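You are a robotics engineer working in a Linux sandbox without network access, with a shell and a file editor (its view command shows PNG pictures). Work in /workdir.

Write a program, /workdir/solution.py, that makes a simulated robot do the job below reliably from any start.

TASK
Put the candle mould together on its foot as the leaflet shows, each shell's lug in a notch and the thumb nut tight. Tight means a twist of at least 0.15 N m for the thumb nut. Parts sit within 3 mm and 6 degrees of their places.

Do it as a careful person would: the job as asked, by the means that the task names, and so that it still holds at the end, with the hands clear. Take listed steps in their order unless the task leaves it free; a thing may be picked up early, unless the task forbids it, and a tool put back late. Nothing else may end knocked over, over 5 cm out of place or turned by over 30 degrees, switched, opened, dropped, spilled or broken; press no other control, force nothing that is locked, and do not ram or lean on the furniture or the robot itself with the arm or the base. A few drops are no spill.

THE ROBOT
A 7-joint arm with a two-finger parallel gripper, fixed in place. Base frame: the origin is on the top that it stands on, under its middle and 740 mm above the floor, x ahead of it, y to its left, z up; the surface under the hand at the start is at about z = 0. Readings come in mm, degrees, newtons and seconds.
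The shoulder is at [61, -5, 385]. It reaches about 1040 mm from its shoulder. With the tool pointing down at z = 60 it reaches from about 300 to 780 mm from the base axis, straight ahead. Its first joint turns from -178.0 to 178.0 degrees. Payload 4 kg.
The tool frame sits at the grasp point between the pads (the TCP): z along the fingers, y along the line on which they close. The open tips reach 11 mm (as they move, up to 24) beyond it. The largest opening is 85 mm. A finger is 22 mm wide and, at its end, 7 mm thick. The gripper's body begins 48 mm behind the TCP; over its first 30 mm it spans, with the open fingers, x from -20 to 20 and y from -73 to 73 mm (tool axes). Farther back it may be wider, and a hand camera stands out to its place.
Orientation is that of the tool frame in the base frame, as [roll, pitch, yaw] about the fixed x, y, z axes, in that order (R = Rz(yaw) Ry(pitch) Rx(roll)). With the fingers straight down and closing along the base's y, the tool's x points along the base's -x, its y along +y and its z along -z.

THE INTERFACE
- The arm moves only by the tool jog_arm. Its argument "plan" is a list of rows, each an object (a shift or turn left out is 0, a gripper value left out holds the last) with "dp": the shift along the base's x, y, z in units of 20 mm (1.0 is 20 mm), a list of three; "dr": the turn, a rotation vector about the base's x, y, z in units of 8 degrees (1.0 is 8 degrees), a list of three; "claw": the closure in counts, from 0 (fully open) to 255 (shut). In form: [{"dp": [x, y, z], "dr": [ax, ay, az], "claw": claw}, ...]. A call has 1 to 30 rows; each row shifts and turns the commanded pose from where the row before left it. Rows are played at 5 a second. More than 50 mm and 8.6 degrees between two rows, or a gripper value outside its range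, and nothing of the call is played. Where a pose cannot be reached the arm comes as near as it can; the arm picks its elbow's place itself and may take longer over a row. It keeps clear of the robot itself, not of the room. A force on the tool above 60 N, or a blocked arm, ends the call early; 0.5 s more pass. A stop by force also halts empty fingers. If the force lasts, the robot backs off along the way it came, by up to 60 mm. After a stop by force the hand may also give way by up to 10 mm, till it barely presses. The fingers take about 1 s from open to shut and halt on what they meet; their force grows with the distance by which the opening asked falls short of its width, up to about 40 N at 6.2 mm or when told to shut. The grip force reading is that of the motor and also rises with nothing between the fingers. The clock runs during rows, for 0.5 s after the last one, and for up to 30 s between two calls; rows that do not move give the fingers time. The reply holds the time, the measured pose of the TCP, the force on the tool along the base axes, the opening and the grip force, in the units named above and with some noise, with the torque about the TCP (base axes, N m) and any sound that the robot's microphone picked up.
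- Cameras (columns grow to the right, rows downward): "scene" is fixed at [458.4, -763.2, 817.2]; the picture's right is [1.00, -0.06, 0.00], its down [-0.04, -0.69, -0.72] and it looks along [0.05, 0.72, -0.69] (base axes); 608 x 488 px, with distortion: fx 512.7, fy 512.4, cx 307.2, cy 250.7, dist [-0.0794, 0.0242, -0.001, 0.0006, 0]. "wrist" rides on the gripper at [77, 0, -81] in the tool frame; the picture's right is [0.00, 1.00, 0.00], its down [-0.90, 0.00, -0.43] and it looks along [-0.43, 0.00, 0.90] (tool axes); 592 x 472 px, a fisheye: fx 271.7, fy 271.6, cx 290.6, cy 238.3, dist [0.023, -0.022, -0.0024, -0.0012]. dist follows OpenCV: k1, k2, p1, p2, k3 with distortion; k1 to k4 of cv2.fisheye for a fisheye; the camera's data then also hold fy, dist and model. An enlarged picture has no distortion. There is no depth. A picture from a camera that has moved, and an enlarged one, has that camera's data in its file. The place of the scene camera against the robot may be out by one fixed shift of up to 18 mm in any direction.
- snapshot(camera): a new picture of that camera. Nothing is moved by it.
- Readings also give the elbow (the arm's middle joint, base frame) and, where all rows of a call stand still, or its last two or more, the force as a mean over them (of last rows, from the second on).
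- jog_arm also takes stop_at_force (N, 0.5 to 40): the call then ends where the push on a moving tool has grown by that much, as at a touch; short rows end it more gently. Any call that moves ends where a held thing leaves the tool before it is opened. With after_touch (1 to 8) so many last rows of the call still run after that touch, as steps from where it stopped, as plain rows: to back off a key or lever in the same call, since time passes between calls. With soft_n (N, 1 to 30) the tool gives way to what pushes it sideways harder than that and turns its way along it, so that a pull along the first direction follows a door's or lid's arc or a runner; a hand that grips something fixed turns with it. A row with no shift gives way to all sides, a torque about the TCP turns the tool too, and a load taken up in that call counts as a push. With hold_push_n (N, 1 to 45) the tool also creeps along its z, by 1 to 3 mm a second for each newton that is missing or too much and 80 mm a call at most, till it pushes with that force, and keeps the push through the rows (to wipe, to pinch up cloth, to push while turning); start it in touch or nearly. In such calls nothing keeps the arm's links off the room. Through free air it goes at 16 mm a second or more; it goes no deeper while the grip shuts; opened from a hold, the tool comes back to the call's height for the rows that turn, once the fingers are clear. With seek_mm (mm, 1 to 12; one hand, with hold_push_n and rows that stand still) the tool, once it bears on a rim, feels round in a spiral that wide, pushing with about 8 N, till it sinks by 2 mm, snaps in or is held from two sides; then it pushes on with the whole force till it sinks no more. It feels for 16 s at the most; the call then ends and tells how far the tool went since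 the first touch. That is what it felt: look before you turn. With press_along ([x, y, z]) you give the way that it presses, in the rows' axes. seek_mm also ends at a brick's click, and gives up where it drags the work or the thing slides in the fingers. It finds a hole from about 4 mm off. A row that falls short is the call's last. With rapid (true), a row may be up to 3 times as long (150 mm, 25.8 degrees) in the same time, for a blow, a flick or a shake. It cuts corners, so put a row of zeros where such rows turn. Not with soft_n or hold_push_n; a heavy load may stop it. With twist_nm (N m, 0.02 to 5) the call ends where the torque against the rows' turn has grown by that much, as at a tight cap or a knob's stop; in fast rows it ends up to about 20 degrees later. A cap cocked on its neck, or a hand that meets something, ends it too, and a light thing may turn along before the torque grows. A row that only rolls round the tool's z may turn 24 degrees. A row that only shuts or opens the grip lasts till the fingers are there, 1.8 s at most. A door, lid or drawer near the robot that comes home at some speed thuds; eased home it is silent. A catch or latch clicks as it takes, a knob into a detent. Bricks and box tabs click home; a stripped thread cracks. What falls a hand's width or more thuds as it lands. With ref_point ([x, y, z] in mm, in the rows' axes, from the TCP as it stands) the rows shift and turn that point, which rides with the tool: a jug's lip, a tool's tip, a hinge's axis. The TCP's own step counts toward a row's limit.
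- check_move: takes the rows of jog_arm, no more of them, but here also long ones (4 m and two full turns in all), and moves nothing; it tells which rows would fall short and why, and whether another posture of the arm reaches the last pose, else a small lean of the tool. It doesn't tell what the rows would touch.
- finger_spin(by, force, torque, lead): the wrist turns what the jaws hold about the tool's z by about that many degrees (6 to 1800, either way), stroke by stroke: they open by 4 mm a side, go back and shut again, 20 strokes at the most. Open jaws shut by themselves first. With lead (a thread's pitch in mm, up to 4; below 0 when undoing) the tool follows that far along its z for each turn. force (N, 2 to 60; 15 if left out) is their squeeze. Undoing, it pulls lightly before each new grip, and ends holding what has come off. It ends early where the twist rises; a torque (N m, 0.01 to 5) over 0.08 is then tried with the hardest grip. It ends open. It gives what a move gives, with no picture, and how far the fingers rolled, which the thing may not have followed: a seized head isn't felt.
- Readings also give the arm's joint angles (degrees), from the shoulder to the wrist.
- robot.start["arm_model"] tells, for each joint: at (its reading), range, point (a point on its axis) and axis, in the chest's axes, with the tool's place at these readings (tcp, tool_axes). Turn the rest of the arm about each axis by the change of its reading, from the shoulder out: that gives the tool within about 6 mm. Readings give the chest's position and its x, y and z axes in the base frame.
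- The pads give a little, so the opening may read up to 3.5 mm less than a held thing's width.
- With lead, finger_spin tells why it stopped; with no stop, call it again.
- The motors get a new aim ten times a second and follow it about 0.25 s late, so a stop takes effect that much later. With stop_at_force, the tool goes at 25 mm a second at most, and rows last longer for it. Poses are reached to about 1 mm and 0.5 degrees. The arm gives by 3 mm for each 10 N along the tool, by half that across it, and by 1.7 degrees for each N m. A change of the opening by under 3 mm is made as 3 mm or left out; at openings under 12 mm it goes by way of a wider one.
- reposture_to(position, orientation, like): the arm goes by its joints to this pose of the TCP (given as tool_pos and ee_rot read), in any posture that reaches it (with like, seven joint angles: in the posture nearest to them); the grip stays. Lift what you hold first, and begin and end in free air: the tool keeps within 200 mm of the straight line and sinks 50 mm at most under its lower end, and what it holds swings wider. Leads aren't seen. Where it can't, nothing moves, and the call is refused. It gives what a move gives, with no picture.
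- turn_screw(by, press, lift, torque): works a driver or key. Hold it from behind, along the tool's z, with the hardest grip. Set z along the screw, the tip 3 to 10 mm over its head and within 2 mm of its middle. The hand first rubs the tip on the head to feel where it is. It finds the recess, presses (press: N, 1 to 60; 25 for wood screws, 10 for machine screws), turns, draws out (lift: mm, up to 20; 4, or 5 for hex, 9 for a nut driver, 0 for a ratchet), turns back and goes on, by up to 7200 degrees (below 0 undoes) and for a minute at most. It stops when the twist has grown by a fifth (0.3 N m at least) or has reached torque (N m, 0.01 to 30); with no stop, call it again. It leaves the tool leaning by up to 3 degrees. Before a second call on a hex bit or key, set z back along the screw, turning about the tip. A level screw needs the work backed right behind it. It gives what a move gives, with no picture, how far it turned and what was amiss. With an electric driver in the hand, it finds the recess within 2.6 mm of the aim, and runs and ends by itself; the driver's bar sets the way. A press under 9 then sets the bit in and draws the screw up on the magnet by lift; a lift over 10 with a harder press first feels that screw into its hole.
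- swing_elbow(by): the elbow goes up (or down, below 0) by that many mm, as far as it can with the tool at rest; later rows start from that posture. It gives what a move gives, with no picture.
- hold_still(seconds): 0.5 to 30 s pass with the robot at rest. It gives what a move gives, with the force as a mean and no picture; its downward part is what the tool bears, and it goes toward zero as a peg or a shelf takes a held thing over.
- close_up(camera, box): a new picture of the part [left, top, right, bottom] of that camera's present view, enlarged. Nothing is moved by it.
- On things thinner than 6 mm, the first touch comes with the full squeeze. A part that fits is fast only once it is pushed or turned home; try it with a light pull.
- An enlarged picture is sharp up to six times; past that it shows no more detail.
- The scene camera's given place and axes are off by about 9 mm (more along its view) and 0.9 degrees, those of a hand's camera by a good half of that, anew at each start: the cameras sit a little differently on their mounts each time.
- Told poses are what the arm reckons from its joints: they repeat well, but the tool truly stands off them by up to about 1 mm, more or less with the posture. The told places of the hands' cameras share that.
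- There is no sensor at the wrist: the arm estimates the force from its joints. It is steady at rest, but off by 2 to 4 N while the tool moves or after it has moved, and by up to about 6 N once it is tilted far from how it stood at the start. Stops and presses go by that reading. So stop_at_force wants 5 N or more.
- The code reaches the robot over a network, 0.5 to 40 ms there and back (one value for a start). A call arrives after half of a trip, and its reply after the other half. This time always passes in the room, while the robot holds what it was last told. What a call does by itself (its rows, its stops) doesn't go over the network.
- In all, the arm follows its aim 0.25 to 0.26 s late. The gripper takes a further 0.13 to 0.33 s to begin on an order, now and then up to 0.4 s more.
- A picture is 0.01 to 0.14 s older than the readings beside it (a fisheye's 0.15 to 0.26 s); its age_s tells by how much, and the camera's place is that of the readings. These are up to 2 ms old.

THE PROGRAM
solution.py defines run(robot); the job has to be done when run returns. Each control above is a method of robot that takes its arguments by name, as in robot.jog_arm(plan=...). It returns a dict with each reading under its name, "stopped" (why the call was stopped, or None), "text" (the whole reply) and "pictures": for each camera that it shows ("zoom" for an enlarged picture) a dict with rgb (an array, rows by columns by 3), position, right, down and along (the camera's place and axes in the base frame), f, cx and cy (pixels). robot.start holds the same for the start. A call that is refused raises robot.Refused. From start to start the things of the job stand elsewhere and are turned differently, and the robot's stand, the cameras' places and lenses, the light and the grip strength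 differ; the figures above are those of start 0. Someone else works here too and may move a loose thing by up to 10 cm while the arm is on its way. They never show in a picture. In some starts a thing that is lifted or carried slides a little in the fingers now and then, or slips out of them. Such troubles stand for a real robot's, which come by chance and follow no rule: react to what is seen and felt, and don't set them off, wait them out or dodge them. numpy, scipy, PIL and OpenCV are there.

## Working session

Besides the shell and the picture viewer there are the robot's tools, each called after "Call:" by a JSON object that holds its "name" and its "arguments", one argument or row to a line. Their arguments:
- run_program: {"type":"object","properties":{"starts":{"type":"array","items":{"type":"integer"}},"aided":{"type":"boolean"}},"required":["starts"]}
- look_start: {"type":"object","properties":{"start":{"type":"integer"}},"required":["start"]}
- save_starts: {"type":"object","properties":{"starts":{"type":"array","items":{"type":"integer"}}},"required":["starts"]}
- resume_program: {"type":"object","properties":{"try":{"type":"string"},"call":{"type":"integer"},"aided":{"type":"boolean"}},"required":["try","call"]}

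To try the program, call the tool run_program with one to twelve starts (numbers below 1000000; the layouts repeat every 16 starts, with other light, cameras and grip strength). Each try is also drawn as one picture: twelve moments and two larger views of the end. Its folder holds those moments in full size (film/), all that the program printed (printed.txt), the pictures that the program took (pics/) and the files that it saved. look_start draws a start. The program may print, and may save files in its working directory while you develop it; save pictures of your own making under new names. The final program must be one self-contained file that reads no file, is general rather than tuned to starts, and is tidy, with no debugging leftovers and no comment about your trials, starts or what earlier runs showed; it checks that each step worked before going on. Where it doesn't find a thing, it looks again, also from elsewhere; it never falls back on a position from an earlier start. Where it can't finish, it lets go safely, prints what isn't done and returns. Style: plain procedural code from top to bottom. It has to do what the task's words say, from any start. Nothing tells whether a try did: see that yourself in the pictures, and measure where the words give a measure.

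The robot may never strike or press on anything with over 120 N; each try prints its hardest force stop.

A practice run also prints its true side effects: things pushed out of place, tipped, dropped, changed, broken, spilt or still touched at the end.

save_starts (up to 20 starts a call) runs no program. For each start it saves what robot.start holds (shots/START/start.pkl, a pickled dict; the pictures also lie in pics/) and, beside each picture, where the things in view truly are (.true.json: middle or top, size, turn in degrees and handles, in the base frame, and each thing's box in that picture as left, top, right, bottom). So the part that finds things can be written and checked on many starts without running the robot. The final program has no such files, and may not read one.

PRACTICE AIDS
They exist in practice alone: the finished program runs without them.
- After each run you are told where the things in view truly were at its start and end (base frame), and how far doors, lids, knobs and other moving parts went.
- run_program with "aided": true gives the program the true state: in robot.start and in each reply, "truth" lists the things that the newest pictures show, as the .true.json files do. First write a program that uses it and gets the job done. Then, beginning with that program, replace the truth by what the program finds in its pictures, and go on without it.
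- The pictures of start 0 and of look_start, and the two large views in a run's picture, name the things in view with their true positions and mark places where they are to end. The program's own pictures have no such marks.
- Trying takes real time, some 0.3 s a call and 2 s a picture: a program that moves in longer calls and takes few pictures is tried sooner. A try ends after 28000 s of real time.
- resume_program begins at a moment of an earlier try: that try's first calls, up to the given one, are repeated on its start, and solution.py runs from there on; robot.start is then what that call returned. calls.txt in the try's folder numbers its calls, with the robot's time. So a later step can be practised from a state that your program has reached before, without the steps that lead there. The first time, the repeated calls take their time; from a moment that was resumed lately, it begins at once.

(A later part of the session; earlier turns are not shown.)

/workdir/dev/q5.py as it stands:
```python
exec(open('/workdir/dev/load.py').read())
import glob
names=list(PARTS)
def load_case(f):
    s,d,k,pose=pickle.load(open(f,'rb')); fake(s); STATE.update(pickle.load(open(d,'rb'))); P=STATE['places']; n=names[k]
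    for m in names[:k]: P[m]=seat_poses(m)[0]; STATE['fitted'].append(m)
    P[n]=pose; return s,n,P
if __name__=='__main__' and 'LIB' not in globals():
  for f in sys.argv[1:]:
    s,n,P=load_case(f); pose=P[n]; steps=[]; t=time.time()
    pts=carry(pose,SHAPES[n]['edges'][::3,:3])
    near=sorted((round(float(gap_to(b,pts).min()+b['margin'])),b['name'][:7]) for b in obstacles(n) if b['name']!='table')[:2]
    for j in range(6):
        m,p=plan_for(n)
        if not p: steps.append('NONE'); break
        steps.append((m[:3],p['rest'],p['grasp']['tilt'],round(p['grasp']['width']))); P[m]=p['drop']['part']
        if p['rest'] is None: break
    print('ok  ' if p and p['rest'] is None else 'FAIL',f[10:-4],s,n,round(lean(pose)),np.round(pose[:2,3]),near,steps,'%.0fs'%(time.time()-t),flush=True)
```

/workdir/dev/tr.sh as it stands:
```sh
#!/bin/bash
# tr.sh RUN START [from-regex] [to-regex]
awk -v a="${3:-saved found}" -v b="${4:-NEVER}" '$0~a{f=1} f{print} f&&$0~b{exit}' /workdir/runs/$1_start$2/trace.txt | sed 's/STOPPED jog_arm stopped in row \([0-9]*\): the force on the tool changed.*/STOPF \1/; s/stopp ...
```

```bash
cd /workdir; sed -n 1,270p src/m_work.py
```

```text
# ---------------------------------------------------------------- taking and holding

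def forget(name, pose):
    """Notes that a part is no longer where it was thought to be."""
    STATE["places"].pop(name, None)
    STATE["lost"][name] = pose
    STATE["held"] = None


def hand_for(part):
    """The hand's pose that puts the held part in that pose."""
    return part @ inverse(STATE["held"][1])


def held_pose():
    return hand_pose() @ STATE["held"][1]


def still_held():
    """Whether the part is still between the fingers; if it has gone, the hand opens and gets clear."""
    if STATE["held"] and STATE["reading"].get("stopped"):
        call("hold_still", seconds=1.0)
    if STATE["held"] and (opening() < STATE["grasp"]["shut"] + 2.5 or STATE["reading"]["grasp_force"] < 5):
        print(f"The {STATE['held'][0]} has left the fingers.")
        trace("LOST", opening(), STATE["reading"]["grasp_force"], held_pose()[:3, 3])
        forget(STATE["held"][0], held_pose())
        set_opening(STATE["grasp"]["open"])
        get_clear()
    return STATE["held"] is not None


def look_in_hand():
    """Measures anew how the held part sits in the fingers; tells whether it could be made out."""
    if not still_held():
        return False
    name, place = STATE["held"]
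    shape = SHAPES[name]
    squash = np.diag([1, min((opening() + 0.6) / PARTS[name]["width"], 1) if name == "plug" else 1, 1, 1])
    views = zoom_on(corners(name, held_pose()), 8)
    for view in views:
        view["blockers"].pop()
    hand = hand_pose()
    axes, slack, blockers = hand[:3, :3], (3, 0.7, 3, 0.7, 4, 2), blockers_for(name, hand[:3, 3])
    pose, score = refine(shape, hand @ place @ squash, views, slack, 2.0, blockers, axes, 0.2)
    if score < 0.55:
        swung = [hand @ shift(z=12) @ rot_y(angle) @ shift(z=-12) @ place @ squash for angle in range(-40, 41, 10)]
        starts = [fit for start in swung for fit in best_shifts(shape, start, views, 14, axes=axes[:, ::2], count=2)]
        starts.sort(key=lambda fit: -fit[1])
        fits = [refine(shape, start, views, slack, 2.0, blockers, axes, 0.2) for start, _ in starts[:5]]
        trace("  wide", score, [f[1] for f in fits])
        pose, score = best_of([(pose, score)] + [(other, share - 0.05) for other, share in fits])
    change = inverse(hand) @ pose @ inverse(squash)
    trace("in hand", name, score, carry(change, shape["middle"]) - carry(place, shape["middle"]), turn_between(place, change), "w", opening(), STATE["reading"]["grasp_force"])
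    if score > 0.3:
        STATE["held"] = name, change
    return score > 0.3


def check_place(name, views):
    """Refits a part near its noted pose; tells whether the newest view shows it there."""
    shape, pose = SHAPES[name], STATE["places"][name]
    blockers = blockers_for(name, pose[:3, 3])
    sway = 0.1 if lean(pose) < 2 else 2.0
    fits = [refine(shape, pose, views, (2, 2, 1, sway, sway, 3), 1.5, blockers)]
    if fits[0][1] < 0.5:
        fits.append(best_fit(shape, [pose], views, (2, 2, 1, sway, sway, 3), 8, blockers, 0.25))
    pose = best_of(fits)[0]
    score = refine(shape, pose, views[-1:], (0.3, 0.3, 0.3, 0.1, 0.1, 0.3), 0.5, blockers)[1]
    trace("part", name, [f[1] for f in fits], score, pose[:3, 3] - STATE["places"][name][:3, 3], pose[:3, 3], heading(pose[:3, 0]))
    if score > 0.3:
        STATE["places"][name] = pose
    return score > 0.3


def withdraw(hand, stops):
    """Takes the hand out along the stops of a way, from as high as it stands."""
    for stop in stops:
        for _ in range(2):
            if hand[2, 3] + stop[2] < hand_pose()[2, 3] + 2 or move_to(shift(*stop) @ hand, 80):
                break
            still_held()


def feel_to(target, speed, force=9.0):
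    """A guarded move that gives up at a lasting touch; gives how far short of the target it ends."""
    for _ in range(4):
        start = hand_pose()[:3, 3]
        if move_to(target, speed, stop_at_force=force) or np.linalg.norm(hand_pose()[:3, 3] - start) < 2.0:
            break
        if STATE["held"] and not still_held():
            break
    trace("  feel", hand_pose()[:3, 3] - target[:3, 3], STATE["reading"]["wrist_force"], STATE["reading"].get("stopped"))
    return float(np.linalg.norm(hand_pose()[:3, 3] - target[:3, 3]))


def push_down(target, most):
    """Pushes down to a pose in short steps, with that force at the most; gives how far short of it the hand ends."""
    rest = call("hold_still", seconds=0.6)["wrist_force"][2]
    start, asked = hand_pose()[:3, 3], np.zeros(3)
    for _ in range(45):
        short, force = hand_pose()[2, 3] - target[2, 3], STATE["reading"]["wrist_force"][2] - rest
        trace("    push", short, force, opening())
        if short < 0.3 or force > most:
            break
        step = shift(z=short - min(1.5, short + 0.3)) @ target
        asked += step[:3, 3] - hand_pose()[:3, 3]
        if not move_to(step):
            return short
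    move_to(shift(*hand_pose()[:3, 3] - start - asked) @ hand_pose(), 20)
    return short


def grip(name, plan):
    """Closes the fingers on a part after a last look at it; tells whether it is between them."""
    grasp, way = plan["grasp"], plan["pick"]
    STATE["places"][name], STATE["grasp"] = way["part"], grasp
    set_opening(grasp["open"])
    if not travel(way["joints"], obstacles()):
        return False
    views, there = [], True
    for stop in way["stops"][:1:-1]:
        there = there and move_to(shift(*stop) @ STATE["places"][name] @ grasp["tool"], 70)
        views += zoom_on(corners(name, STATE["places"][name]), 10) if there else []
        there = there and check_place(name, views)
    hand = STATE["places"][name] @ grasp["tool"]
    if there and move_to(shift(*way["stops"][2]) @ hand, 25) and feel_to(hand, 20) < 3:
        place = inverse(hand_pose()) @ STATE["places"][name]
        set_opening(grasp["shut"])
        trace("gripped", opening(), STATE["reading"]["grasp_force"], STATE["reading"]["wrist_force"])
        if grasp["shut"] + 3.5 < opening() < grasp["width"] + 2.5:
            STATE["held"] = name, place
            return True
        set_opening(grasp["open"])
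    print(f"The {name} is not where it was seen.")
    withdraw(hand, way["stops"][2:])
    get_clear()
    forget(name, STATE["places"][name])
    return False


def release(pose):
    """Opens the fingers on the held part and notes that it lies in that pose."""
    set_opening(STATE["grasp"]["open"])
    STATE["places"][STATE["held"][0]], STATE["held"] = pose, None


def as_held():
    """The grasp as the part now sits in the fingers, with some slack for the errors of measuring that."""
    return dict(STATE["grasp"], tool=inverse(STATE["held"][1]), slack=1.2)


def nearest_ways(ways):
    return sorted(ways, key=lambda way: way["cost"] + distance(way["joints"], joints_now()))[:3]


def set_down(way):
    """Carries the held part along a way to the table and lets it go there."""
    name = STATE["held"][0]
    if travel(way["joints"], obstacles()):
        look_in_hand()
        hand = hand_for(way["part"]) if still_held() else None
        if hand is not None and move_to(shift(*way["stops"][2]) @ hand, 70):
            feel_to(hand, 15, 6.0)
            if still_held():
                release(way["part"])
                withdraw(hand, way["stops"][2:])
                forget(name, way["part"])


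def lay_down(planned=None):
    """Lays the held part on a free spot of the table, upright if the grasp allows it."""
    if planned and still_held():
        set_down(planned)
    if still_held():
        name = STATE["held"][0]
        choices = (picking_ways(name, laying_poses(name, rest), as_held()) for rest in PARTS[name]["rests"])
        for way in nearest_ways(next(filter(None, choices), [])):
            if still_held():
                set_down(way)


def drag_out(name):
    """Draws a part that cannot be gripped where it lies into the open, with the shut finger tips pressed on it."""
    pose = STATE["places"][name]
    plan = None if from_rod(pose) < 40 else plan_for_drag(name)
    trace("DRAG", plan and (plan[0][:3, 3], plan[0][:3, 2], plan[3]))
    if plan:
        hand, stops, joints, way = plan
        set_opening(0)
        if travel(joints, obstacles()) and move_to(shift(*stops[2]) @ hand, 50):
            feel_to(shift(z=-3) @ hand, 15, 6.0)
            start = hand_pose()
            call("jog_arm", plan=rows_to(shift(*way) @ start, 20), hold_push_n=8, press_along=[0, 0, -1])
            moved = shift(*(hand_pose() - start)[:2, 3])
            trace("dragged", hand_pose()[:3, 3] - start[:3, 3], STATE["reading"]["wrist_force"])
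            withdraw(moved @ hand, stops[2:])
            pose = moved @ pose
        get_clear()
        set_opening(60)
    forget(name, pose)


def make_foot_handy(name):
    """Draws the foot by its socket to a place near by, if the work cannot be done where it stands."""
    plan = None if foot_is_handy(name) else plan_for_foot(name)
    if plan is None:
        return
    hand, stops, joints, way = plan
    trace("SLIDE FOOT", way, joints)
    before = STATE["places"]["foot"][:3, 3]
    set_opening(80)
    if travel(joints, obstacles()) and measure_foot(zoom_on_foot()):
        hand = shift(*(STATE["places"]["foot"][:3, 3] - before)[:2]) @ hand
        if move_to(shift(*stops[2]) @ hand, 50) and feel_to(hand, 20) < 3:
            set_opening(50)
            trace("socket", opening())
            if abs(opening() - 62) < 4:
                feel_to(shift(*way) @ hand, 20, 30.0)
                moved = shift(*(hand_pose() - hand)[:2, 3])
                move_foot(moved @ STATE["places"]["foot"])
                hand = moved @ hand
            set_opening(80)
        withdraw(hand, stops[2:])
    if not measure_foot(zoom_on_foot()):
        find_foot_again()


# ---------------------------------------------------------------- fitting

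def line_up(way):
    """Holds the part over its seat after looking at the foot and into the hand; gives the seat, or None."""
    on_foot = inverse(STATE["places"]["foot"]) @ way["part"]
    if not (travel(way["joints"], obstacles()) and still_held()):
        return None
    views = zoom_on_foot()
    move_to(shift(*way["stops"][-2] - way["stops"][-1]) @ hand_pose(), 100)
    if not still_held():
        return None
    if not measure_foot(views + zoom_on_foot()):
        print("The foot is not where it was seen.")
        find_foot_again()
        return None
    seat = STATE["places"]["foot"] @ on_foot
    move_to(hand_for(shift(*way["stops"][2]) @ seat), 80)
    return seat if look_in_hand() else None


def path_down(name):
    """Legs from over the rod down to a part's seat: shift along its x, height over the seat, and speed."""
    entry = PARTS[name]["entry"] - PARTS[name]["seat"]
    if "shell" in name:
        return [(4, entry, 25), (1.5, entry - 3, 20), (0.3, 23, 15), (0.1, 0, 10)]
    end = {"plug": 18.0, "thumb nut": 6.0}.get(name, 0.0)
    middle = [(0, entry - 15, 10), (0, end + 16, 25)] if entry - end > 35 else []
    return [(0, entry, 25), (0, entry - 3, 20)] + middle + [(0, end, 4 if name == "thumb nut" else 10)]


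def lower(name, seat, error):
    """Lowers the held part to its seat, off by a small error; tells whether it got there.

    The second shell is let go early, at the socket's mouth, where the pads come down on the first one.
    """
    legs = path_down(name)
    for k, (out, height, speed) in enumerate(legs):
        target = hand_for(seat @ shift(out + error[0], error[1], height))
        short = feel_to(target, speed, 6.0 if name == "thumb nut" else 9.0)
        if not still_held() or short > (4.0 if k + 1 < len(legs) else 22.5 if name == "second shell" else 2.5):
            return False
```

```bash
cd /workdir; sed -n 270,540p src/m_work.py
```

```text
            return False
        if k == 0 and height + PARTS[name]["seat"] < ROD_TIP and not look_in_hand():
            return False
        if k == 1:
            settle_at(target, 20)
    return True


def press_plug(seat, tilt):
    """Pushes the held plug into the socket, and then home with the finger tips on either side of the rod."""
    push_down(hand_for(seat @ shift(z=7.5)), 38.0)
    release(seat)
    home = seat @ grasp_pose(SHAPES["plug"]["high"][2] + pad_drop(tilt), tilt, 18)
    move_to(shift(z=20) @ home, 40)
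    set_opening(16)
    for _ in range(3):
        feel_to(shift(z=2) @ home, 10)
        short = push_down(shift(z=-3) @ home, 48.0) - 3
        trace("pressed", short)
        move_to(shift(z=20) @ home, 40)
        if short < 2.0:
            break
    set_opening(40)


def put_in(name, plan):
    """Brings the held part to its seat and lets it go there; it stays in the fingers if it does not go in."""
    for error in (0, 0), (0, 0), (0, 0), (0.7, 0), (-0.7, 0), (0, 0.7), (0, -0.7):
        if not look_in_hand():
            return
        slide = inverse(plan["grasp"]["tool"]) @ as_held()["tool"]
        ways = nearest_ways(fitting_ways(name, as_held()))
        if not ways and np.linalg.norm(slide[:3, 3]) < 3 and lean(slide) < 5 and from_rod(plan["drop"]["part"]) < 5:
            ways = [plan["drop"]]
        if not ways:
            return
        seat = line_up(ways[0])
        if seat is None:
            continue
        hand = hand_for(seat)
        if lower(name, seat, error):
            if name == "plug":
                press_plug(seat, plan["grasp"]["tilt"])
            else:
                release(seat)
            withdraw(hand, ways[0]["stops"][1:3] * [0, 0, 1])
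            return
        withdraw(hand, ways[0]["stops"][1:3])


def nearest_seat(name, pose):
    """The part's seat that takes the least turning from that pose."""
    if "shell" in name or name == "wick bar":
        return min(seat_poses(name), key=lambda seat: np.linalg.norm(turn_between(seat, pose)))
    return shift(*seat_poses(name)[0, :3, 3]) @ rot_z(heading(pose[:3, 0]))


def nearly_home(name):
    error = inverse(nearest_seat(name, STATE["places"][name])) @ STATE["places"][name]
    return np.hypot(*error[:2, 3]) < 6 and error[2, 3] < 13 and lean(error) < 15


def ease_home(name, plan):
    """Guides a part that has been gripped nearly in its seat the rest of the way."""
    seat = nearest_seat(name, held_pose())
    if name == "plug":
        press_plug(seat, plan["grasp"]["tilt"])
    else:
        feel_to(hand_for(seat @ shift(z=path_down(name)[-1][1])), 8, 12.0)
        if still_held():
            release(seat)
    get_clear()


def look_at_seat(name, seat):
    """Looks from the side at a part that is meant to be in its seat; gives its pose, or None if it is not near."""
    shape, views, wide = SHAPES[name], [], []
    point = carry(seat, shape["middle"])
    rises = range(0, 30 if "shell" in name else int(ROD_TIP - PARTS[name]["seat"]), 7)
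    sides = heading(seat[:3, 0]) + np.arange(-60, 61, 20) if "shell" in name else np.arange(0, 360, 20)
    blockers = [(SHAPES[other], STATE["places"][other]) for other in ["foot"] + STATE["fitted"] if other != name]
    for _ in range(2):
        if (go_to_look(point, (210, 260), (30, 40) if name == "plug" else (50, 62), sides, 15.0, views)
                or go_to_look(point, (280, 340), (25, 35, 45), sides, 12.0, views)):
            views += zoom_on(np.vstack([corners(name, seat), corners(name, shift(z=15) @ seat)]), 14)
        pose, score = best_of(refine(shape, shift(z=rise) @ seat, views, (1, 1, 3, 2, 2, 3), 2.0, blockers, finest=0.3)
                              for rise in (0, 3, 6, 10, 15))
        trace("CHECK", name, score, (inverse(seat) @ pose)[:3, 3], "lean", lean(pose), "yaw", heading((inverse(seat) @ pose)[:3, 0]))
        if score > 0.45 and sits_right(name, seat, pose):
            return pose
        wide += zoom_on(np.vstack([corners(name, seat), corners(name, shift(z=rises[-1]) @ seat)]), 20)
    if score < 0.5:
        starts = [shift(z=rise) @ seat @ turn
                  for rise in rises for turn in (np.eye(4), rot_x(15), rot_x(-15), rot_y(15), rot_y(-15))]
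        starts += [seat @ rot_z(turn) for turn in range(-84, 90, 8) if name == "wick bar"]
        pose, score = best_of([(pose, score), best_fit(shape, starts, wide, (3, 3, 4, 8, 8, 8), 6, blockers)])
        trace("CHECK wide", name, score, (inverse(seat) @ pose)[:3, 3], "lean", lean(pose))
    return pose if score > 0.42 else None


def sits_right(name, seat, pose):
    error = inverse(seat) @ pose
    turned = abs(heading(error[:3, 0])) if "shell" in name or name == "wick bar" else 0
    return np.hypot(*error[:2, 3]) < 3.5 and abs(error[2, 3]) < 2.8 and lean(error) < 4 and turned < 4


def check_seat(name, last):
    """Tells whether a part that has left the fingers over the foot sits right; notes where it is."""
    seat = nearest_seat(name, last) @ shift(z=NUT_TRAVEL * (name == "thumb nut"))
    pose = look_at_seat(name, seat)
    if pose is None:
        forget(name, last)
    elif sits_right(name, seat, pose):
        STATE["places"][name] = seat
        STATE["fitted"].append(name)
    else:
        STATE["places"][name] = pose
    return name in STATE["fitted"]


def assemble(name):
    """Takes a part to its seat, by way of the table where one grasp does not do; tells whether it sits there."""
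    STATE["barred"] = []
    for _ in range(14):
        if still_held() or not find_missing(name):
            return False
        make_foot_handy(name)
        if name == "first shell" and "second shell" in STATE["places"] and not nearly_home(name):
            order_shells()
        STATE["tag"] = name
        moved, plan = plan_for(name)
        plan and trace("plan", moved, plan["rest"], plan["cost"], plan["grasp"]["tilt"], plan["grasp"]["width"], STATE["cramped"], plan["pick"]["joints"], plan["drop"]["joints"])
        if plan is None:
            drag_out(name)
        gripped = plan is not None and grip(moved, plan)
        STATE["cramped"] = False
        if not gripped:
            continue
        if moved == name and nearly_home(name):
            ease_home(name, plan)
        else:
            withdraw(hand_pose(), plan["pick"]["stops"][2:])
            if plan["rest"] is None:
                put_in(name, plan)
            lay_down(None if plan["rest"] is None else plan["drop"])
        last = STATE["places"].get(name, STATE["lost"].get(name))
        STATE["tag"] = "check " + name
        if not still_held() and moved == name and from_rod(last) < 50 and check_seat(name, last):
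            return True
    return False


# ---------------------------------------------------------------- tightening the nut

def over_nut():
    """Brings the open fingers round the nut, with the wrist free to turn; tells whether that worked."""
    name = "thumb nut"
    grasp = grasps(name)[0]
    set_opening(grasp["open"])
    ways = picking_ways(name, twins(name, shift(z=1.5) @ STATE["places"][name]), grasp)
    ways.sort(key=lambda way: way["cost"] + abs(way["joints"][6]) / 60 + distance(way["joints"], joints_now()) / 2)
    for way in ways[:3]:
        if travel(way["joints"], obstacles()):
            move_to(shift(z=25) @ way["part"] @ grasp["tool"], 60)
            nut = shift(z=-1.5) @ way["part"]
            pose, score = refine(SHAPES[name], nut, zoom_on(corners(name, nut), 10), (2, 2, 0.1, 0.1, 0.1, 0.1), 1.5,
                                 blockers_for(name, nut[:3, 3]))
            trace("nut from above", score, pose[:3, 3] - nut[:3, 3], joints_now())
            return score > 0.3 and feel_to(shift(*(pose - nut)[:2, 3] / 2) @ way["part"] @ grasp["tool"], 15) < 1.5
    return False


def spin_nut(by, torque):
    """Turns the nut; gives how far the fingers rolled and whether the twist rose to that torque."""
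    reply = call("finger_spin", by=by, force=15, torque=torque, lead=np.copysign(PITCH, by))
    trace([l for l in reply.get("text", "").split("\n") if l.split(":")[0] in ("tool_pos", "ee_rot", "mean force", "joint angles", "fingers rolled", "strokes", "sound")])
    return abs(reply.get("fingers rolled", 0.0)), "torque asked" in (reply["stopped"] or "")


def run_down():
    """Screws the nut on until it stands fast against a new try, then nips it up; tells whether it stood fast."""
    total = 0.0
    for _ in range(12):
        rolled, held_back = spin_nut(1800, 0.2)
        total += rolled
        if held_back and rolled < 25:
            spin_nut(30, 0.3)
            return True
        if total > 3600:
            break
    return False


def gap_under_nut():
    """Looks from the side at the nut and the wick bar; gives the gap between them, or None if they are not seen."""
    places, views = STATE["places"], []
    marks = np.vstack([corners(name, places[name]) for name in ("wick bar", "thumb nut")])
    sides = heading(places["wick bar"][:3, 0]) + np.r_[40:141:20, 220:321:20]
    for _ in range(2):
        if go_to_look(marks.mean(0), (200, 250, 300), (55, 65, 75), sides, 15.0, views):
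            views += zoom_on(marks, 8)
        blockers = blockers_for("wick bar", places["foot"][:3, 3])
        bar, bar_score = refine(SHAPES["wick bar"], places["wick bar"], views, (2, 2, 2, 1, 1, 6), 2.5,
                                blockers, finest=0.3)
        blockers = blockers_for("thumb nut", places["foot"][:3, 3])
        nut, score = best_of(refine(SHAPES["thumb nut"], bar @ shift(z=9 + rise), views, (0.3, 0.3, 3, 1, 1, 1), 1.5,
                                    blockers, finest=0.3) for rise in (0, 2.5, 5, 7.5))
        gap = (inverse(bar) @ nut)[2, 3] - 9
        trace("GAP", bar_score, score, gap, (inverse(places["wick bar"]) @ bar)[:3, 3], heading((inverse(places["wick bar"]) @ bar)[:3, 0]))
        if min(bar_score, score) > 0.42:
            places["thumb nut"] = places["wick bar"] @ shift(z=9 + gap)
            return gap
    return None


def tighten():
    """Screws the nut down on the wick bar; tells whether it is tight there."""
    name, fast = "thumb nut", False
    for _ in range(4):
        if over_nut():
            if fast:
                spin_nut(-180, 0.5)
            fast = run_down()
        set_opening(50)
        get_clear()
        gap = gap_under_nut()
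        if gap is None and find_foot_again():
            gap = gap_under_nut()
        if gap is None and not fast:
            STATE["fitted"].remove(name)
            forget(name, STATE["places"][name])
            if not assemble(name):
                return False
        elif fast and (gap is None or gap < 1.5):
            return gap is not None
    return False


# ---------------------------------------------------------------- the job

def let_go():
    """Leaves whatever is still held on the table and takes the hand clear."""
    lay_down()
    if still_held():
        feel_to(shift(z=-held_pose()[2, 3]) @ hand_pose(), 25, 6.0)
        if still_held():
            release(held_pose())
    get_clear()


def run(robot):
    STATE.clear()
    STATE.update(robot=robot, reading=robot.start, lens=robot.start["pictures"]["wrist"], mount=MOUNT,
                 bias=np.zeros(6), balance=np.ones(3), slopes=[], level=0.0, top=None, clutter=[],
                 places={}, lost={}, absent=set(), fitted=[], barred=[], held=None, grasp=None, cramped=False)
    read_arm(robot.start)
    if not learn_scene():
        print("Not done: the mould's foot was not found, so nothing is fitted.")
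        return
    tight = all(assemble(name) for name in PARTS) and tighten()
    let_go()
    for name in PARTS:
        if name not in STATE["fitted"]:
            print(f"Not done: the {name} is not fitted.")
    if tight:
        print("The mould is together and its nut is tight.")
    else:
        print("Not done: the thumb nut is not known to be tight.")
```

```bash
cd /workdir; cat dev/s2.py; python3 dev/s2.py 2>&1 | tail -70; cat dev/e7.py dev/nospin.py dev/hooks.py; nproc
```

```text
import re,sys,glob,collections
rows=[]
for d in sorted(glob.glob('/workdir/runs/0[12]*_start*')):
    try: L=open(d+'/trace.txt').read().split('\n')
    except: continue
    plan=None;g=None
    for l in L:
        m=re.match(r'\[(\d+) .*?\] plan (.*?) (None|-?[\d.]+) ([\d.]+) (-?\d+) ([\d.]+)',l)
        if m: plan=(m[2],m[3],m[5],m[6])
        m=re.match(r'\[(\d+) .*?\] gripped ([\d.]+) ([\d.]+)',l)
        if m and plan: g=dict(run=d.split('/')[-1],plan=plan,t=int(m[1]),w=float(m[2]),f=float(m[3]),lost=None); rows.append(g)
        m=re.match(r'\[(\d+) .*?\] LOST ([\d.]+) ([\d.]+) (.*)',l)
        if m and g: g['lost']=(int(m[1])-g['t'],m[4])
c=collections.defaultdict(lambda:[0,0,[]])
for r in rows:
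    e=c[r['plan'][0]]; e[0]+=1; e[1]+=r['lost'] is not None; e[2].append(r['f'])
for k,v in c.items(): print(k,v[0],v[1],'force',min(v[2]),sorted(v[2])[len(v[2])//2],max(v[2]))
for r in rows:
    if r['lost']: print(r['run'],*r['plan'],r['w'],r['f'],r['lost'])
plug 81 3 force 21.8 35.3 44.7
first shell 40 0 force 21.3 35.3 43.8
second shell 72 11 force 0.1 33.4 43.8
blue band 44 3 force 19.1 29.3 43.4
yellow band 45 3 force 19.5 32.3 44.4
collar 41 3 force 21.6 33.7 44.4
wick bar 46 4 force 19.8 31.3 44.8
thumb nut 56 9 force 18.8 29.5 44.8
013_start12 plug None 45 38.8 33.2 30.8 (43, '[317.47, 240.26, 125.55]')
013_start2 second shell None 12 45.9 44.8 34.9 (6, '[358.73, -11.55, 150.9]')
013_start6 second shell None 0 45.9 45.1 41.4 (3, '[598.91, 16.23, 54.45]')
013_start6 second shell 0 90 45.9 44.3 40.5 (4, '[687.59, -11.48, 109.88]')
013_start8 plug None 45 38.8 35.3 21.8 (136, '[543.99, 195.68, 171.45]')
021_start2 wick bar None -25 18.0 17.9 29.3 (10, '[283.27, -159.59, 212.61]')
021_start6 second shell None 0 45.9 46.0 37.8 (7, '[562.24, -32.05, 90.35]')
021_start6 thumb nut 0 30 26.7 26.9 35.6 (8, '[464.44, 278.87, 176.36]')
022_start104 wick bar None 30 18.0 17.9 39.9 (8, '[438.16, 158.4, 178.62]')
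022_start110 thumb nut None 0 26.7 26.4 34.1 (7, '[395.46, -22.48, 234.84]')
024_start115 collar None 58 59.0 18.1 27.4 (8, '[249.5, -117.69, 179.35]')
024_start115 collar None 58 59.0 8.8 29.6 (10, '[269.62, -345.13, 182.89]')
024_start115 wick bar None 0 18.0 26.5 24.7 (4, '[344.47, 556.11, 73.37]')
024_start115 thumb nut 0 64 26.7 26.0 25.5 (9, '[50.96, 474.34, 190.5]')
024_start115 thumb nut 90 225 26.72 26.7 27.2 (9, '[-23.5, 496.78, 361.1]')
024_start115 thumb nut 90 225 26.72 26.7 27.4 (2, '[-23.64, 469.43, 43.63]')
024_start115 thumb nut 90 225 26.72 26.7 27.7 (8, '[8.74, 482.25, 284.1]')
024_start126 plug None 64 38.8 46.0 25.5 (14, '[324.09, 246.96, 260.62]')
024_start126 blue band None 45 60.4 60.1 23.9 (4, '[50.6, -490.42, 111.54]')
024_start126 blue band None 45 60.4 54.8 28.5 (4, '[301.11, -471.96, 86.03]')
024_start126 yellow band None -25 56.0 57.2 27.3 (2, '[67.39, -254.71, 31.14]')
024_start126 yellow band None -25 56.0 58.1 28.8 (9, '[74.25, -330.32, 180.37]')
024_start126 wick bar None -15 18.0 26.4 24.3 (15, '[433.48, 319.63, 76.62]')
024_start126 thumb nut 0 64 26.7 26.0 23.2 (8, '[434.31, 398.34, 190.38]')
024_start126 thumb nut None 0 26.7 26.4 23.2 (7, '[268.14, -414.9, 177.36]')
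025_start166 second shell None 0 45.9 46.0 37.9 (3, '[597.18, 15.01, 28.17]')
025_start166 second shell 0 90 45.9 44.0 41.1 (15, '[480.1, 355.33, 323.29]')
025_start166 second shell 0 70 45.9 44.0 41.1 (22, '[514.63, 379.39, 1.27]')
025_start166 thumb nut 0 30 26.7 26.8 36.3 (8, '[388.11, 291.09, 176.55]')
025_start167 second shell None -35 45.9 45.9 30.6 (5, '[137.62, 266.61, 54.91]')
025_start168 blue band None 45 60.4 60.0 26.3 (8, '[441.4, 205.61, 191.94]')
025_start171 second shell None -35 45.9 46.1 26.6 (3, '[371.85, 73.12, 28.03]')
025_start172 second shell None 0 45.9 46.1 35.9 (3, '[378.23, 109.98, 28.02]')
025_start172 yellow band None -25 56.0 55.7 32.3 (7, '[289.91, -226.17, 180.86]')
025_start172 collar None -15 59.0 58.1 39.4 (8, '[117.32, -326.76, 180.71]')
028_start172 second shell None 0 45.9 45.1 33.4 (27, '[386.98, -42.07, 127.28]')

_learn=learn_scene
def learn_scene():
    r=_learn(); save_state('found'); return r
_assemble=assemble
def assemble(name):
    r=_assemble(name); save_state(name.replace(' ','_') if r else 'failed'); return r
_print=print
def print(*a,**k):
    if 'file' not in k: trace('PRINT',*a)
    _print(*a,**k)

def run_down(): return True
def tighten():
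    over_nut(); get_clear(); gap_under_nut(); return True

import pickle as _pk, time as _tm
import sys as _sys, resource as _rs
_TR=_sys.stdout if 'OFFLINE' in globals() else open('trace.txt','w')
_LOG=[]; _T0=_tm.process_time()
def _r(x):
    if isinstance(x,(np.ndarray,float,np.floating)): return np.round(x,2).tolist()
    if isinstance(x,(list,tuple)): return [_r(y) for y in x]
    return x
def trace(*a):
    print('[%.0f c%d cpu%.0f]'%(STATE['reading']['time'],STATE.get('calls',0),_tm.process_time()-_T0),*[_r(x) for x in a],file=_TR,flush=True)
_call=call
def call(name,**k):
    r=_call(name,**k); STATE['calls']=STATE.get('calls',0)+1
    if r.get('stopped'): trace('STOPPED',name,r['stopped'])
    if 'sound' in r or 'heard' in r.get('text',''): trace('TEXT',[l for l in r['text'].split('\n') if 'sound' in l or 'heard' in l])
    return r
def keep_view(view):
    _log({'pic':{k:v for k,v in view.items() if k not in('blockers','slopes','layers')},'tag':STATE.get('tag',''),'pos':STATE['reading']['tool_pos'],'rot':STATE['reading']['ee_rot'],'q':STATE['reading']['joint angles'],'mount':STATE['mount'].copy(),'t':STATE['reading']['time'],'places':dict(STATE['places']),'held':STATE['held'],'calls':STATE.get('calls',0)})
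def _log(e):
    with open('views.pkl','ab') as f: _pk.dump(e,f)
def save_log(): pass
def save_state(tag):
    _pk.dump({k:v for k,v in STATE.items() if k not in('robot','hand points','lens','reading','slopes')},open('state_%s.pkl'%tag,'wb')); trace('saved',tag)
def begin(robot):
    STATE.clear(); STATE.update(robot=robot,reading=robot.start,held=None,bias=np.zeros(6),mount=MOUNT.copy(),places={},fitted=[],clutter=[],level=0.0,top=None,balance=np.ones(3),slopes=[],lost={},absent=set(),grasp=None,cramped=False,barred=[])
    if 'wrist' in robot.start.get('pictures',{}) and 'arm_model' in robot.start: STATE['lens']=robot.start['pictures']['wrist']; read_arm(robot.start)
def truth_pose(t): return shift(t['centre'][0],t['centre'][1],t['foot_top_z'][0])@rot_z(t['yaw'])
_NAMES={'mould foot':'foot','seal plug':'plug','wide blue band':'blue band','narrow yellow band':'yellow band','pouring collar':'collar','wick bar':'wick bar','thumb nut':'thumb nut','candle mould leaflet':'leaflet'}
def truth_world(truth):
    P=STATE['places']
    for t in truth:
        n=t['name']
        if 'size' not in t: STATE['clutter'].append(post(shift(*t['centre'][:2]),110,0,110,0,'shirt')); continue
        if n=='mould shell': P['second shell' if 'first shell' in P else 'first shell']=truth_pose(t)@shift(-15)
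        elif 'tray' in n: P['tray 2' if 'tray 1' in P else 'tray 1']=truth_pose(t)
        elif n in _NAMES: P[_NAMES[n]]=truth_pose(t)
        else: print('unknown',t)
2
```

```bash
cd /workdir; W=200 dev/tr.sh 031 167 | grep -v "inspect\|spots\|  peg" | tail -70; cat runs/031_start167/printed.txt; ls runs/031_start167; cat dev/q6.py dev/q7.py
```

```text
The second shell has left the fingers.
The second shell has left the fingers.
The second shell has left the fingers.
The second shell has left the fingers.
The second shell has left the fingers.
calls.txt
film
film.png
pics
printed.txt
solution.py
trace.txt
views.pkl
exec(open('/workdir/dev/load.py').read())
fake(7); STATE.update(pickle.load(open('/workdir/runs/025_start167/state_failed.pkl','rb')))
P=STATE['places']; n='second shell'; P[n]=P.get(n,STATE['lost'].get(n)); print(P[n].round(2), STATE['absent'])
pickle.dump((7,'/workdir/runs/025_start167/state_found.pkl',2,P[n]),open('/tmp/case_167.pkl','wb'))
t=time.time(); print(plan_for(n),time.time()-t)
STATE['cramped']=True
for g in grasps(n):
    h=P[n]@g['tool']
    if h[2,2]>0.05: continue
    gp=grasp_points(n,g,False)
    hit=[(b['name'],round(float(clearance(h[None],gp,[b])[0]),1)) for b in obstacles(n) if clearance(h[None],gp,[b])[0]<0]
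    print(g['tilt'],g['width'],hit,len(postures(h[None])[0]),len(picking_ways(n,P[n][None],g)))
LIB=1
exec(open('/workdir/dev/q5.py').read())
for f in sys.argv[1:]:
    s,n,P=load_case(f); pose=P[n]; steps=[]; t=time.time()
    pts=carry(pose,SHAPES[n]['edges'][::3,:3])
    near=sorted((round(float(gap_to(b,pts).min()+b['margin'])),b['name'][:7]) for b in obstacles(n) if b['name']!='table')[:2]
    for j in range(7):
        m,p=plan_for(n)
        if not p:
            d=plan_for_drag(n)
            if not d: steps.append('NONE%d'%len(roomy_shifts(n))); break
            steps.append(('drag',np.round(d[3][:2]).tolist(),round(lean(d[0]@DOWN)))); P[n]=shift(*d[3])@P[n]; continue
        steps.append((m[:3],p['rest'],p['grasp']['tilt'])); P[m]=p['drop']['part']
        if p['rest'] is None: break
    ok=p and p['rest'] is None
    if not ok or 'drag' in str(steps): print('ok  ' if ok else 'FAIL',f[10:-4],s,n,round(lean(pose)),np.round(pose[:2,3]),near,steps,'%.0fs'%(time.time()-t),flush=True)
```

```bash
cd /workdir; cat dev/tr.sh; tail -c 5000 runs/031_start167/trace.txt; cat dev/e15.py dev/resume.py; tail -5 runs/031_start167/calls.txt
```

```text
#!/bin/bash
# tr.sh RUN START [from-regex] [to-regex]
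awk -v a="${3:-saved found}" -v b="${4:-NEVER}" '$0~a{f=1} f{print} f&&$0~b{exit}' /workdir/runs/$1_start$2/trace.txt | sed 's/STOPPED jog_arm stopped in row \([0-9]*\): the force on the tool changed.*/STOPF \1/; s/stopped in row \([0-9]*\): the force on the tool changed.*/SF/; s/; the commanded pose.*//; s/ cpu[0-9]*\]/]/; s/, / /g; s/ None$//' | cut -c1-${W:-170}
, 34.7] 88.22 loose 0.14 95.85
[1453 c633 cpu544] inspect second shell [128.0, 100.0] -90 7 0.12 [86.77, 42.55, 1.0] -19.2 loose 0.12 90.1
[1490 c639 cpu546] inspect second shell [144.0, -32.0] 0 1 0.07 [147.59, -28.01, -0.28] -147.91 loose 0.07 1.75
[1490 c639 cpu557] inspect second shell [144.0, -32.0] 0 7 0.09 [185.12, -76.41, 1.0] 163.67 loose 0.11 2.12
[1490 c639 cpu566] inspect second shell [144.0, -32.0] 95.4 7 0.12 [160.61, -19.0, 34.27] 91.14 loose 0.11 95.69
[1490 c639 cpu577] inspect second shell [144.0, -32.0] -90 7 0.11 [151.07, -119.92, 0.6] -82.01 loose 0.11 87.22
[1531 c646 cpu580] inspect second shell [-104.0, -108.0] 0 1 0.06 [-86.94, -89.48, -0.19] -121.62 loose 0.06 2.52
[1531 c646 cpu589] inspect second shell [-104.0, -108.0] 0 7 0.07 [-69.68, -57.32, -0.43] -115.85 loose 0.08 4.31
[1531 c646 cpu597] inspect second shell [-104.0, -108.0] 95.4 7 0.09 [-95.66, -123.33, 33.25] -90.26 loose 0.1 110.0
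[1531 c646 cpu606] inspect second shell [-104.0, -108.0] -90 7 0.11 [-175.24, -74.05, -2.0] 178.57 loose 0.12 87.45
[1583 c665 cpu607] second shell spots [[[356.0, 684.0], 1.3300000429153442], [[-120.0, 60.0], 1.2999999523162842], [[128.0, 80.0], 1.2999999523162842], [[312.0, 120.0], 1.090000033378601]]
[1594 c671 cpu610] inspect second shell [356.0, 684.0] 0 1 0.13 [369.77, 671.54, 1.3] 148.11 loose 0.16 4.36
[1594 c671 cpu620] inspect second shell [356.0, 684.0] 0 7 0.1 [369.8, 715.56, 0.73] -151.08 loose 0.13 2.51
[1594 c671 cpu629] inspect second shell [356.0, 684.0] 95.4 7 0.31 [277.7, 725.26, 32.06] 171.58 loose 0.48 99.08
[1594 c671 cpu640] inspect second shell [356.0, 684.0] -90 7 0.12 [383.33, 700.05, -1.08] -23.23 loose 0.16 85.8
[1640 c680 cpu642] inspect second shell [-120.0, 60.0] 0 1 0.09 [-94.53, 61.97, 0.4] 134.74 loose 0.09 0.82
[1640 c680 cpu652] inspect second shell [-120.0, 60.0] 0 7 0.09 [-94.53, 61.97, 0.4] 134.74 loose 0.09 0.82
[1640 c680 cpu661] inspect second shell [-120.0, 60.0] 95.4 7 0.18 [-160.76, 129.7, 32.41] 90.96 loose 0.17 91.41
[1640 c680 cpu668] inspect second shell [-120.0, 60.0] -90 7 0.09 [-216.8, 57.03, 0.0] 163.28 loose 0.09 88.68
[1682 c687 cpu671] inspect second shell [128.0, 80.0] 0 1 0.08 [107.99, 66.52, 0.57] 61.65 loose 0.07 0.89
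[1682 c687 cpu682] inspect second shell [128.0, 80.0] 0 7 0.08 [104.96, 40.36, 0.6] 47.65 loose 0.07 0.34
[1682 c687 cpu693] inspect second shell [128.0, 80.0] 95.4 7 0.18 [112.78, 48.28, 32.51] -85.53 loose 0.22 95.71
[1682 c687 cpu704] inspect second shell [128.0, 80.0] -90 7 0.11 [86.19, 46.57, 1.1] 130.81 loose 0.18 94.35
[1718 c693 cpu706] inspect second shell [312.0, 120.0] 0 1 0.12 [330.56, 120.02, -0.32] -179.2 loose 0.12 1.69
[1718 c693 cpu712] inspect second shell [312.0, 120.0] 0 7 0.19 [297.56, 151.44, 13.89] -150.67 loose 0.15 2.57
[1718 c693 cpu718] inspect second shell [312.0, 120.0] 95.4 7 0.21 [352.46, 177.53, 31.9] 30.94 loose 0.26 90.03
[1718 c693 cpu724] inspect second shell [312.0, 120.0] -90 7 0.11 [398.17, 128.01, 0.11] 0.25 loose 0.12 88.94
[1765 c712 cpu724] second shell spots [[[340.0, 700.0], 1.440000057220459], [[128.0, 80.0], 1.2999999523162842], [[-128.0, -48.0], 1.1399999856948853], [[316.0, 136.0], 0.9399999976158142]]
[1789 c721 cpu726] inspect second shell [340.0, 700.0] 0 1 0.11 [329.84, 675.93, -0.94] 43.37 loose 0.1 0.94
[1789 c721 cpu732] inspect second shell [340.0, 700.0] 0 7 0.11 [329.59, 676.5, 0.9] 43.16 loose 0.1 2.34
[1789 c721 cpu737] inspect second shell [340.0, 700.0] 95.4 7 0.3 [277.22, 727.35, 33.2] 169.32 loose 0.47 99.05
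[1789 c721 cpu744] inspect second shell [340.0, 700.0] -90 7 0.14 [356.82, 769.22, 1.09] -78.61 loose 0.16 91.64
[1821 c729 cpu747] inspect second shell [128.0, 80.0] 0 1 0.07 [103.54, 65.02, -0.99] 65.09 loose 0.07 1.15
[1821 c729 cpu754] inspect second shell [128.0, 80.0] 0 7 0.08 [109.28, 38.31, 1.19] 59.2 loose 0.09 1.98
[1821 c729 cpu762] inspect second shell [128.0, 80.0] 95.4 7 0.14 [117.3, 149.22, 35.45] 88.08 loose 0.13 91.89
[1821 c729 cpu769] inspect second shell [128.0, 80.0] -90 7 0.1 [87.41, 41.12, 1.68] -33.18 loose 0.11 91.3
[1860 c736 cpu771] inspect second shell [-128.0, -48.0] 0 1 0.09 [-103.18, -45.81, -0.15] 148.3 loose 0.09 2.61
[1860 c736 cpu778] inspect second shell [-128.0, -48.0] 0 7 0.1 [-114.06, -52.92, -2.27] -1.82 loose 0.12 4.76
[1860 c736 cpu784] inspect second shell [-128.0, -48.0] 95.4 7 0.13 [-103.9, -59.41, 34.31] -90.61 loose 0.15 93.36
[1860 c736 cpu792] inspect second shell [-128.0, -48.0] -90 7 0.08 [-73.59, -23.24, -0.19] -179.88 loose 0.07 92.82
[1896 c743 cpu793] inspect second shell [316.0, 136.0] 0 1 0.13 [306.62, 155.0, -0.23] -104.95 loose 0.15 3.68
[1896 c743 cpu800] inspect second shell [316.0, 136.0] 0 7 0.21 [299.94, 155.73, 16.48] -146.96 loose 0.22 2.75
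[1896 c743 cpu806] inspect second shell [316.0, 136.0] 95.4 7 0.15 [262.82, 121.47, 45.25] -140.21 loose 0.17 94.1
[1896 c743 cpu812] inspect second shell [316.0, 136.0] -90 7 0.14 [346.37, 193.98, 14.64] 36.23 loose 0.19 89.86
[1896 c743 cpu812] False

def run(robot):
    load_state(robot,'025_start167/state_first_shell.pkl')
    forget('second shell',shift(137,266,54))
    trace(assemble('second shell'))

def load_state(robot,path):
    begin(robot); STATE.update(_pk.load(open('/workdir/runs/'+path,'rb')))
    STATE['lens']=call('snapshot',camera='wrist')['pictures']['wrist']
744 1892.4 s hold_still
745 1892.4 s close_up
746 1895.0 s reposture_to
747 1896.0 s hold_still
748 1896.0 s close_up
```

```bash
cd /workdir; W=220 dev/tr.sh 031 167 '.' | grep -v "inspect\|spots\|  peg" | head -90
```

```text
[371 c231] DRAG [[71.52 272.34 37.7] [-0.17 -0.3 -0.94] [-68.94 57.85 0.0]]
[411 c236]   feel [0.33 0.27 0.12] [0.6 -0.7 1.5]
[416 c237] dragged [-67.7 56.8 -1.2] [4.0 -2.2 8.1]
[435 c252] plan second shell 0 8.02 90 45.9 False [84.55 46.11 -35.0 108.61 32.15 50.19 40.05] [60.09 80.75 0.0 117.02 61.1 -98.81 15.5]
[469 c257] part second shell [0.73] 0.73 [-0.05 -0.47 -1.28] [57.5 326.73 31.84] -68.18
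[471 c259] part second shell [0.71] 0.69 [0.13 -0.0 -0.14] [57.63 326.73 31.7] -67.79
[475 c261]   feel [0.48 0.4 0.19] [1.7 0.0 0.3]
[476 c262] gripped 45.9 29.9 [1.7 0.4 1.0]
[492 c268] STOPPED reposture_to the held thing left the tool
[492 c268] TEXT ['heard: thud thud']
[495 c270] LOST 35.7 0.0 [57.76 554.71 110.22]
[521 c288] plan second shell 95.4 3.04 -125 45.9 False [83.41 56.51 0.0 77.29 133.82 -34.13 65.47] [79.4 47.15 0.0 100.84 124.63 -34.49 117.98]
[553 c293] part second shell [0.75] 0.75 [-0.61 -0.01 -0.56] [28.72 630.75 32.18] -128.9
[555 c295] part second shell [0.66] 0.61 [-0.18 0.17 -0.29] [28.54 630.92 31.89] -128.42
[559 c297]   feel [0.83 0.27 -0.6] [-1.2 -1.0 -1.9]
[560 c298] gripped 45.9 30.4 [-1.4 -1.6 -1.4]
[568 c303]   wide 0.51 [0.51 0.51 0.32 0.19 0.19]
[568 c303] in hand second shell 0.51 [0.14 -0.6 0.11] [0.37 0.13 0.12] w 45.9 30.0
[574 c305]   feel [-0.14 0.26 0.71] [-1.3 -0.4 -2.5]
[599 c322] plan second shell 0 8.61 90 45.9 False [86.63 54.61 -35.0 86.06 51.72 54.58 6.58] [46.62 78.85 0.0 95.75 103.32 -91.25 -5.25]
[633 c328] part second shell [0.76] 0.76 [0.24 -0.04 -0.97] [62.13 508.56 31.77] 35.74
[636 c330] part second shell [0.71] 0.75 [0.01 0.09 -0.15] [62.13 508.65 31.63] 35.68
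[639 c332]   feel [0.36 0.15 -0.48] [0.9 0.5 0.6]
[641 c333] gripped 45.9 30.5 [1.6 0.7 1.1]
[656 c340] in hand second shell 0.79 [-0.22 0.1 0.73] [-0.1 -0.42 0.38] w 45.9 30.3
[661 c342]   feel [-0.14 -0.03 -0.03] [-3.4 -3.8 -4.3]
[668 c348] STOPPED reposture_to it found no way there; nothing moved
[671 c350] STOPPED reposture_to it found no way there; nothing moved
[673 c352] STOPPED reposture_to it found no way there; nothing moved
[688 c364] plan second shell None 5.77 -15 45.9 False [82.54 39.45 0.0 101.37 155.75 -35.72 86.76] [32.04 17.13 0.0 112.46 0.92 65.48 2.76]
[696 c369] part second shell [0.83] 0.83 [-0.09 0.03 -0.14] [33.45 512.21 -0.53] 149.98
[698 c371] part second shell [0.79] 0.84 [-0.06 0.14 0.1] [33.4 512.35 -0.43] 149.95
[702 c373]   feel [0.01 -0.05 -0.79] [-0.4 1.6 -0.2]
[703 c374] gripped 45.9 30.8 [-0.3 -0.2 -0.3]
[706 c376] STOPPED jog_arm stopped in row 4: the held thing left the tool
[707 c377] LOST 35.7 0.0 [47.01 504.38 54.77]
[739 c395] plan second shell 0 9.74 90 45.9 False [75.75 71.16 -70.0 86.06 79.26 79.36 -10.1] [46.62 78.85 0.0 95.75 103.32 -91.25 -5.25]
[761 c400] part second shell [0.75] 0.74 [0.45 0.27 0.09] [41.35 497.23 32.09] 33.82
[764 c402] part second shell [0.75] 0.75 [0.09 -0.02 -0.26] [41.44 497.22 31.83] 33.67
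[767 c404]   feel [0.13 0.44 -0.22] [0.3 -0.1 -0.4]
[769 c405] gripped 45.9 30.6 [0.3 0.2 -0.2]
[774 c408] STOPPED reposture_to the held thing left the tool
[774 c408] TEXT ['heard: thud']
[775 c409] LOST 35.7 0.0 [32.88 493.06 221.85]
[782 c414] STOPPED reposture_to it found no way there; nothing moved
[785 c416] STOPPED reposture_to it found no way there; nothing moved
[786 c418] STOPPED reposture_to it found no way there; nothing moved
[786 c419] STOPPED reposture_to it found no way there; nothing moved
[786 c420] STOPPED reposture_to it found no way there; nothing moved
[788 c422] STOPPED reposture_to it found no way there; nothing moved
[1095 c520] plan second shell 0 6.93 70 45.9 False [67.94 46.11 0.0 96.73 -28.74 44.35 -58.51] [87.15 63.67 0.0 104.79 -91.4 -69.86 12.3]
[1128 c525] part second shell [0.57] 0.57 [1.71 -0.16 -0.55] [23.64 506.97 2.79] 133.18
[1130 c527] part second shell [0.41 0.41] 0.56 [0.84 -0.21 0.4] [24.47 506.76 3.19] 135.76
[1135 c529]   feel [0.34 -0.07 -0.6] [-0.4 -0.6 -0.9]
[1137 c530] gripped 41.5 19.0 [0.0 -0.6 2.3]
[1138 c531] STOPPED jog_arm stopped in row 3: the held thing left the tool
[1139 c532] LOST 35.4 0.0 [24.62 506.99 30.76]
[1161 c547] plan second shell 0 6.94 70 45.9 False [71.65 45.23 0.0 96.66 -22.53 42.5 -66.56] [87.15 63.67 0.0 104.79 -91.4 -69.86 12.3]
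[1194 c552] part second shell [0.61] 0.61 [0.9 0.0 -0.69] [22.93 506.38 -0.57] 170.23
[1196 c554] part second shell [0.56] 0.65 [-0.39 -0.09 -0.11] [22.54 506.29 -0.68] 172.31
[1200 c556]   feel [-0.36 0.12 -0.01] [-1.0 -1.0 -0.9]
[1202 c557] gripped 43.9 33.8 [-1.0 -1.1 -0.8]
[1212 c562] STOPPED reposture_to it found no way there; nothing moved
[1215 c563] STOPPED reposture_to the held thing left the tool
[1216 c564] LOST 35.7 0.1 [247.65 715.18 240.31]
[1896 c743] False
```

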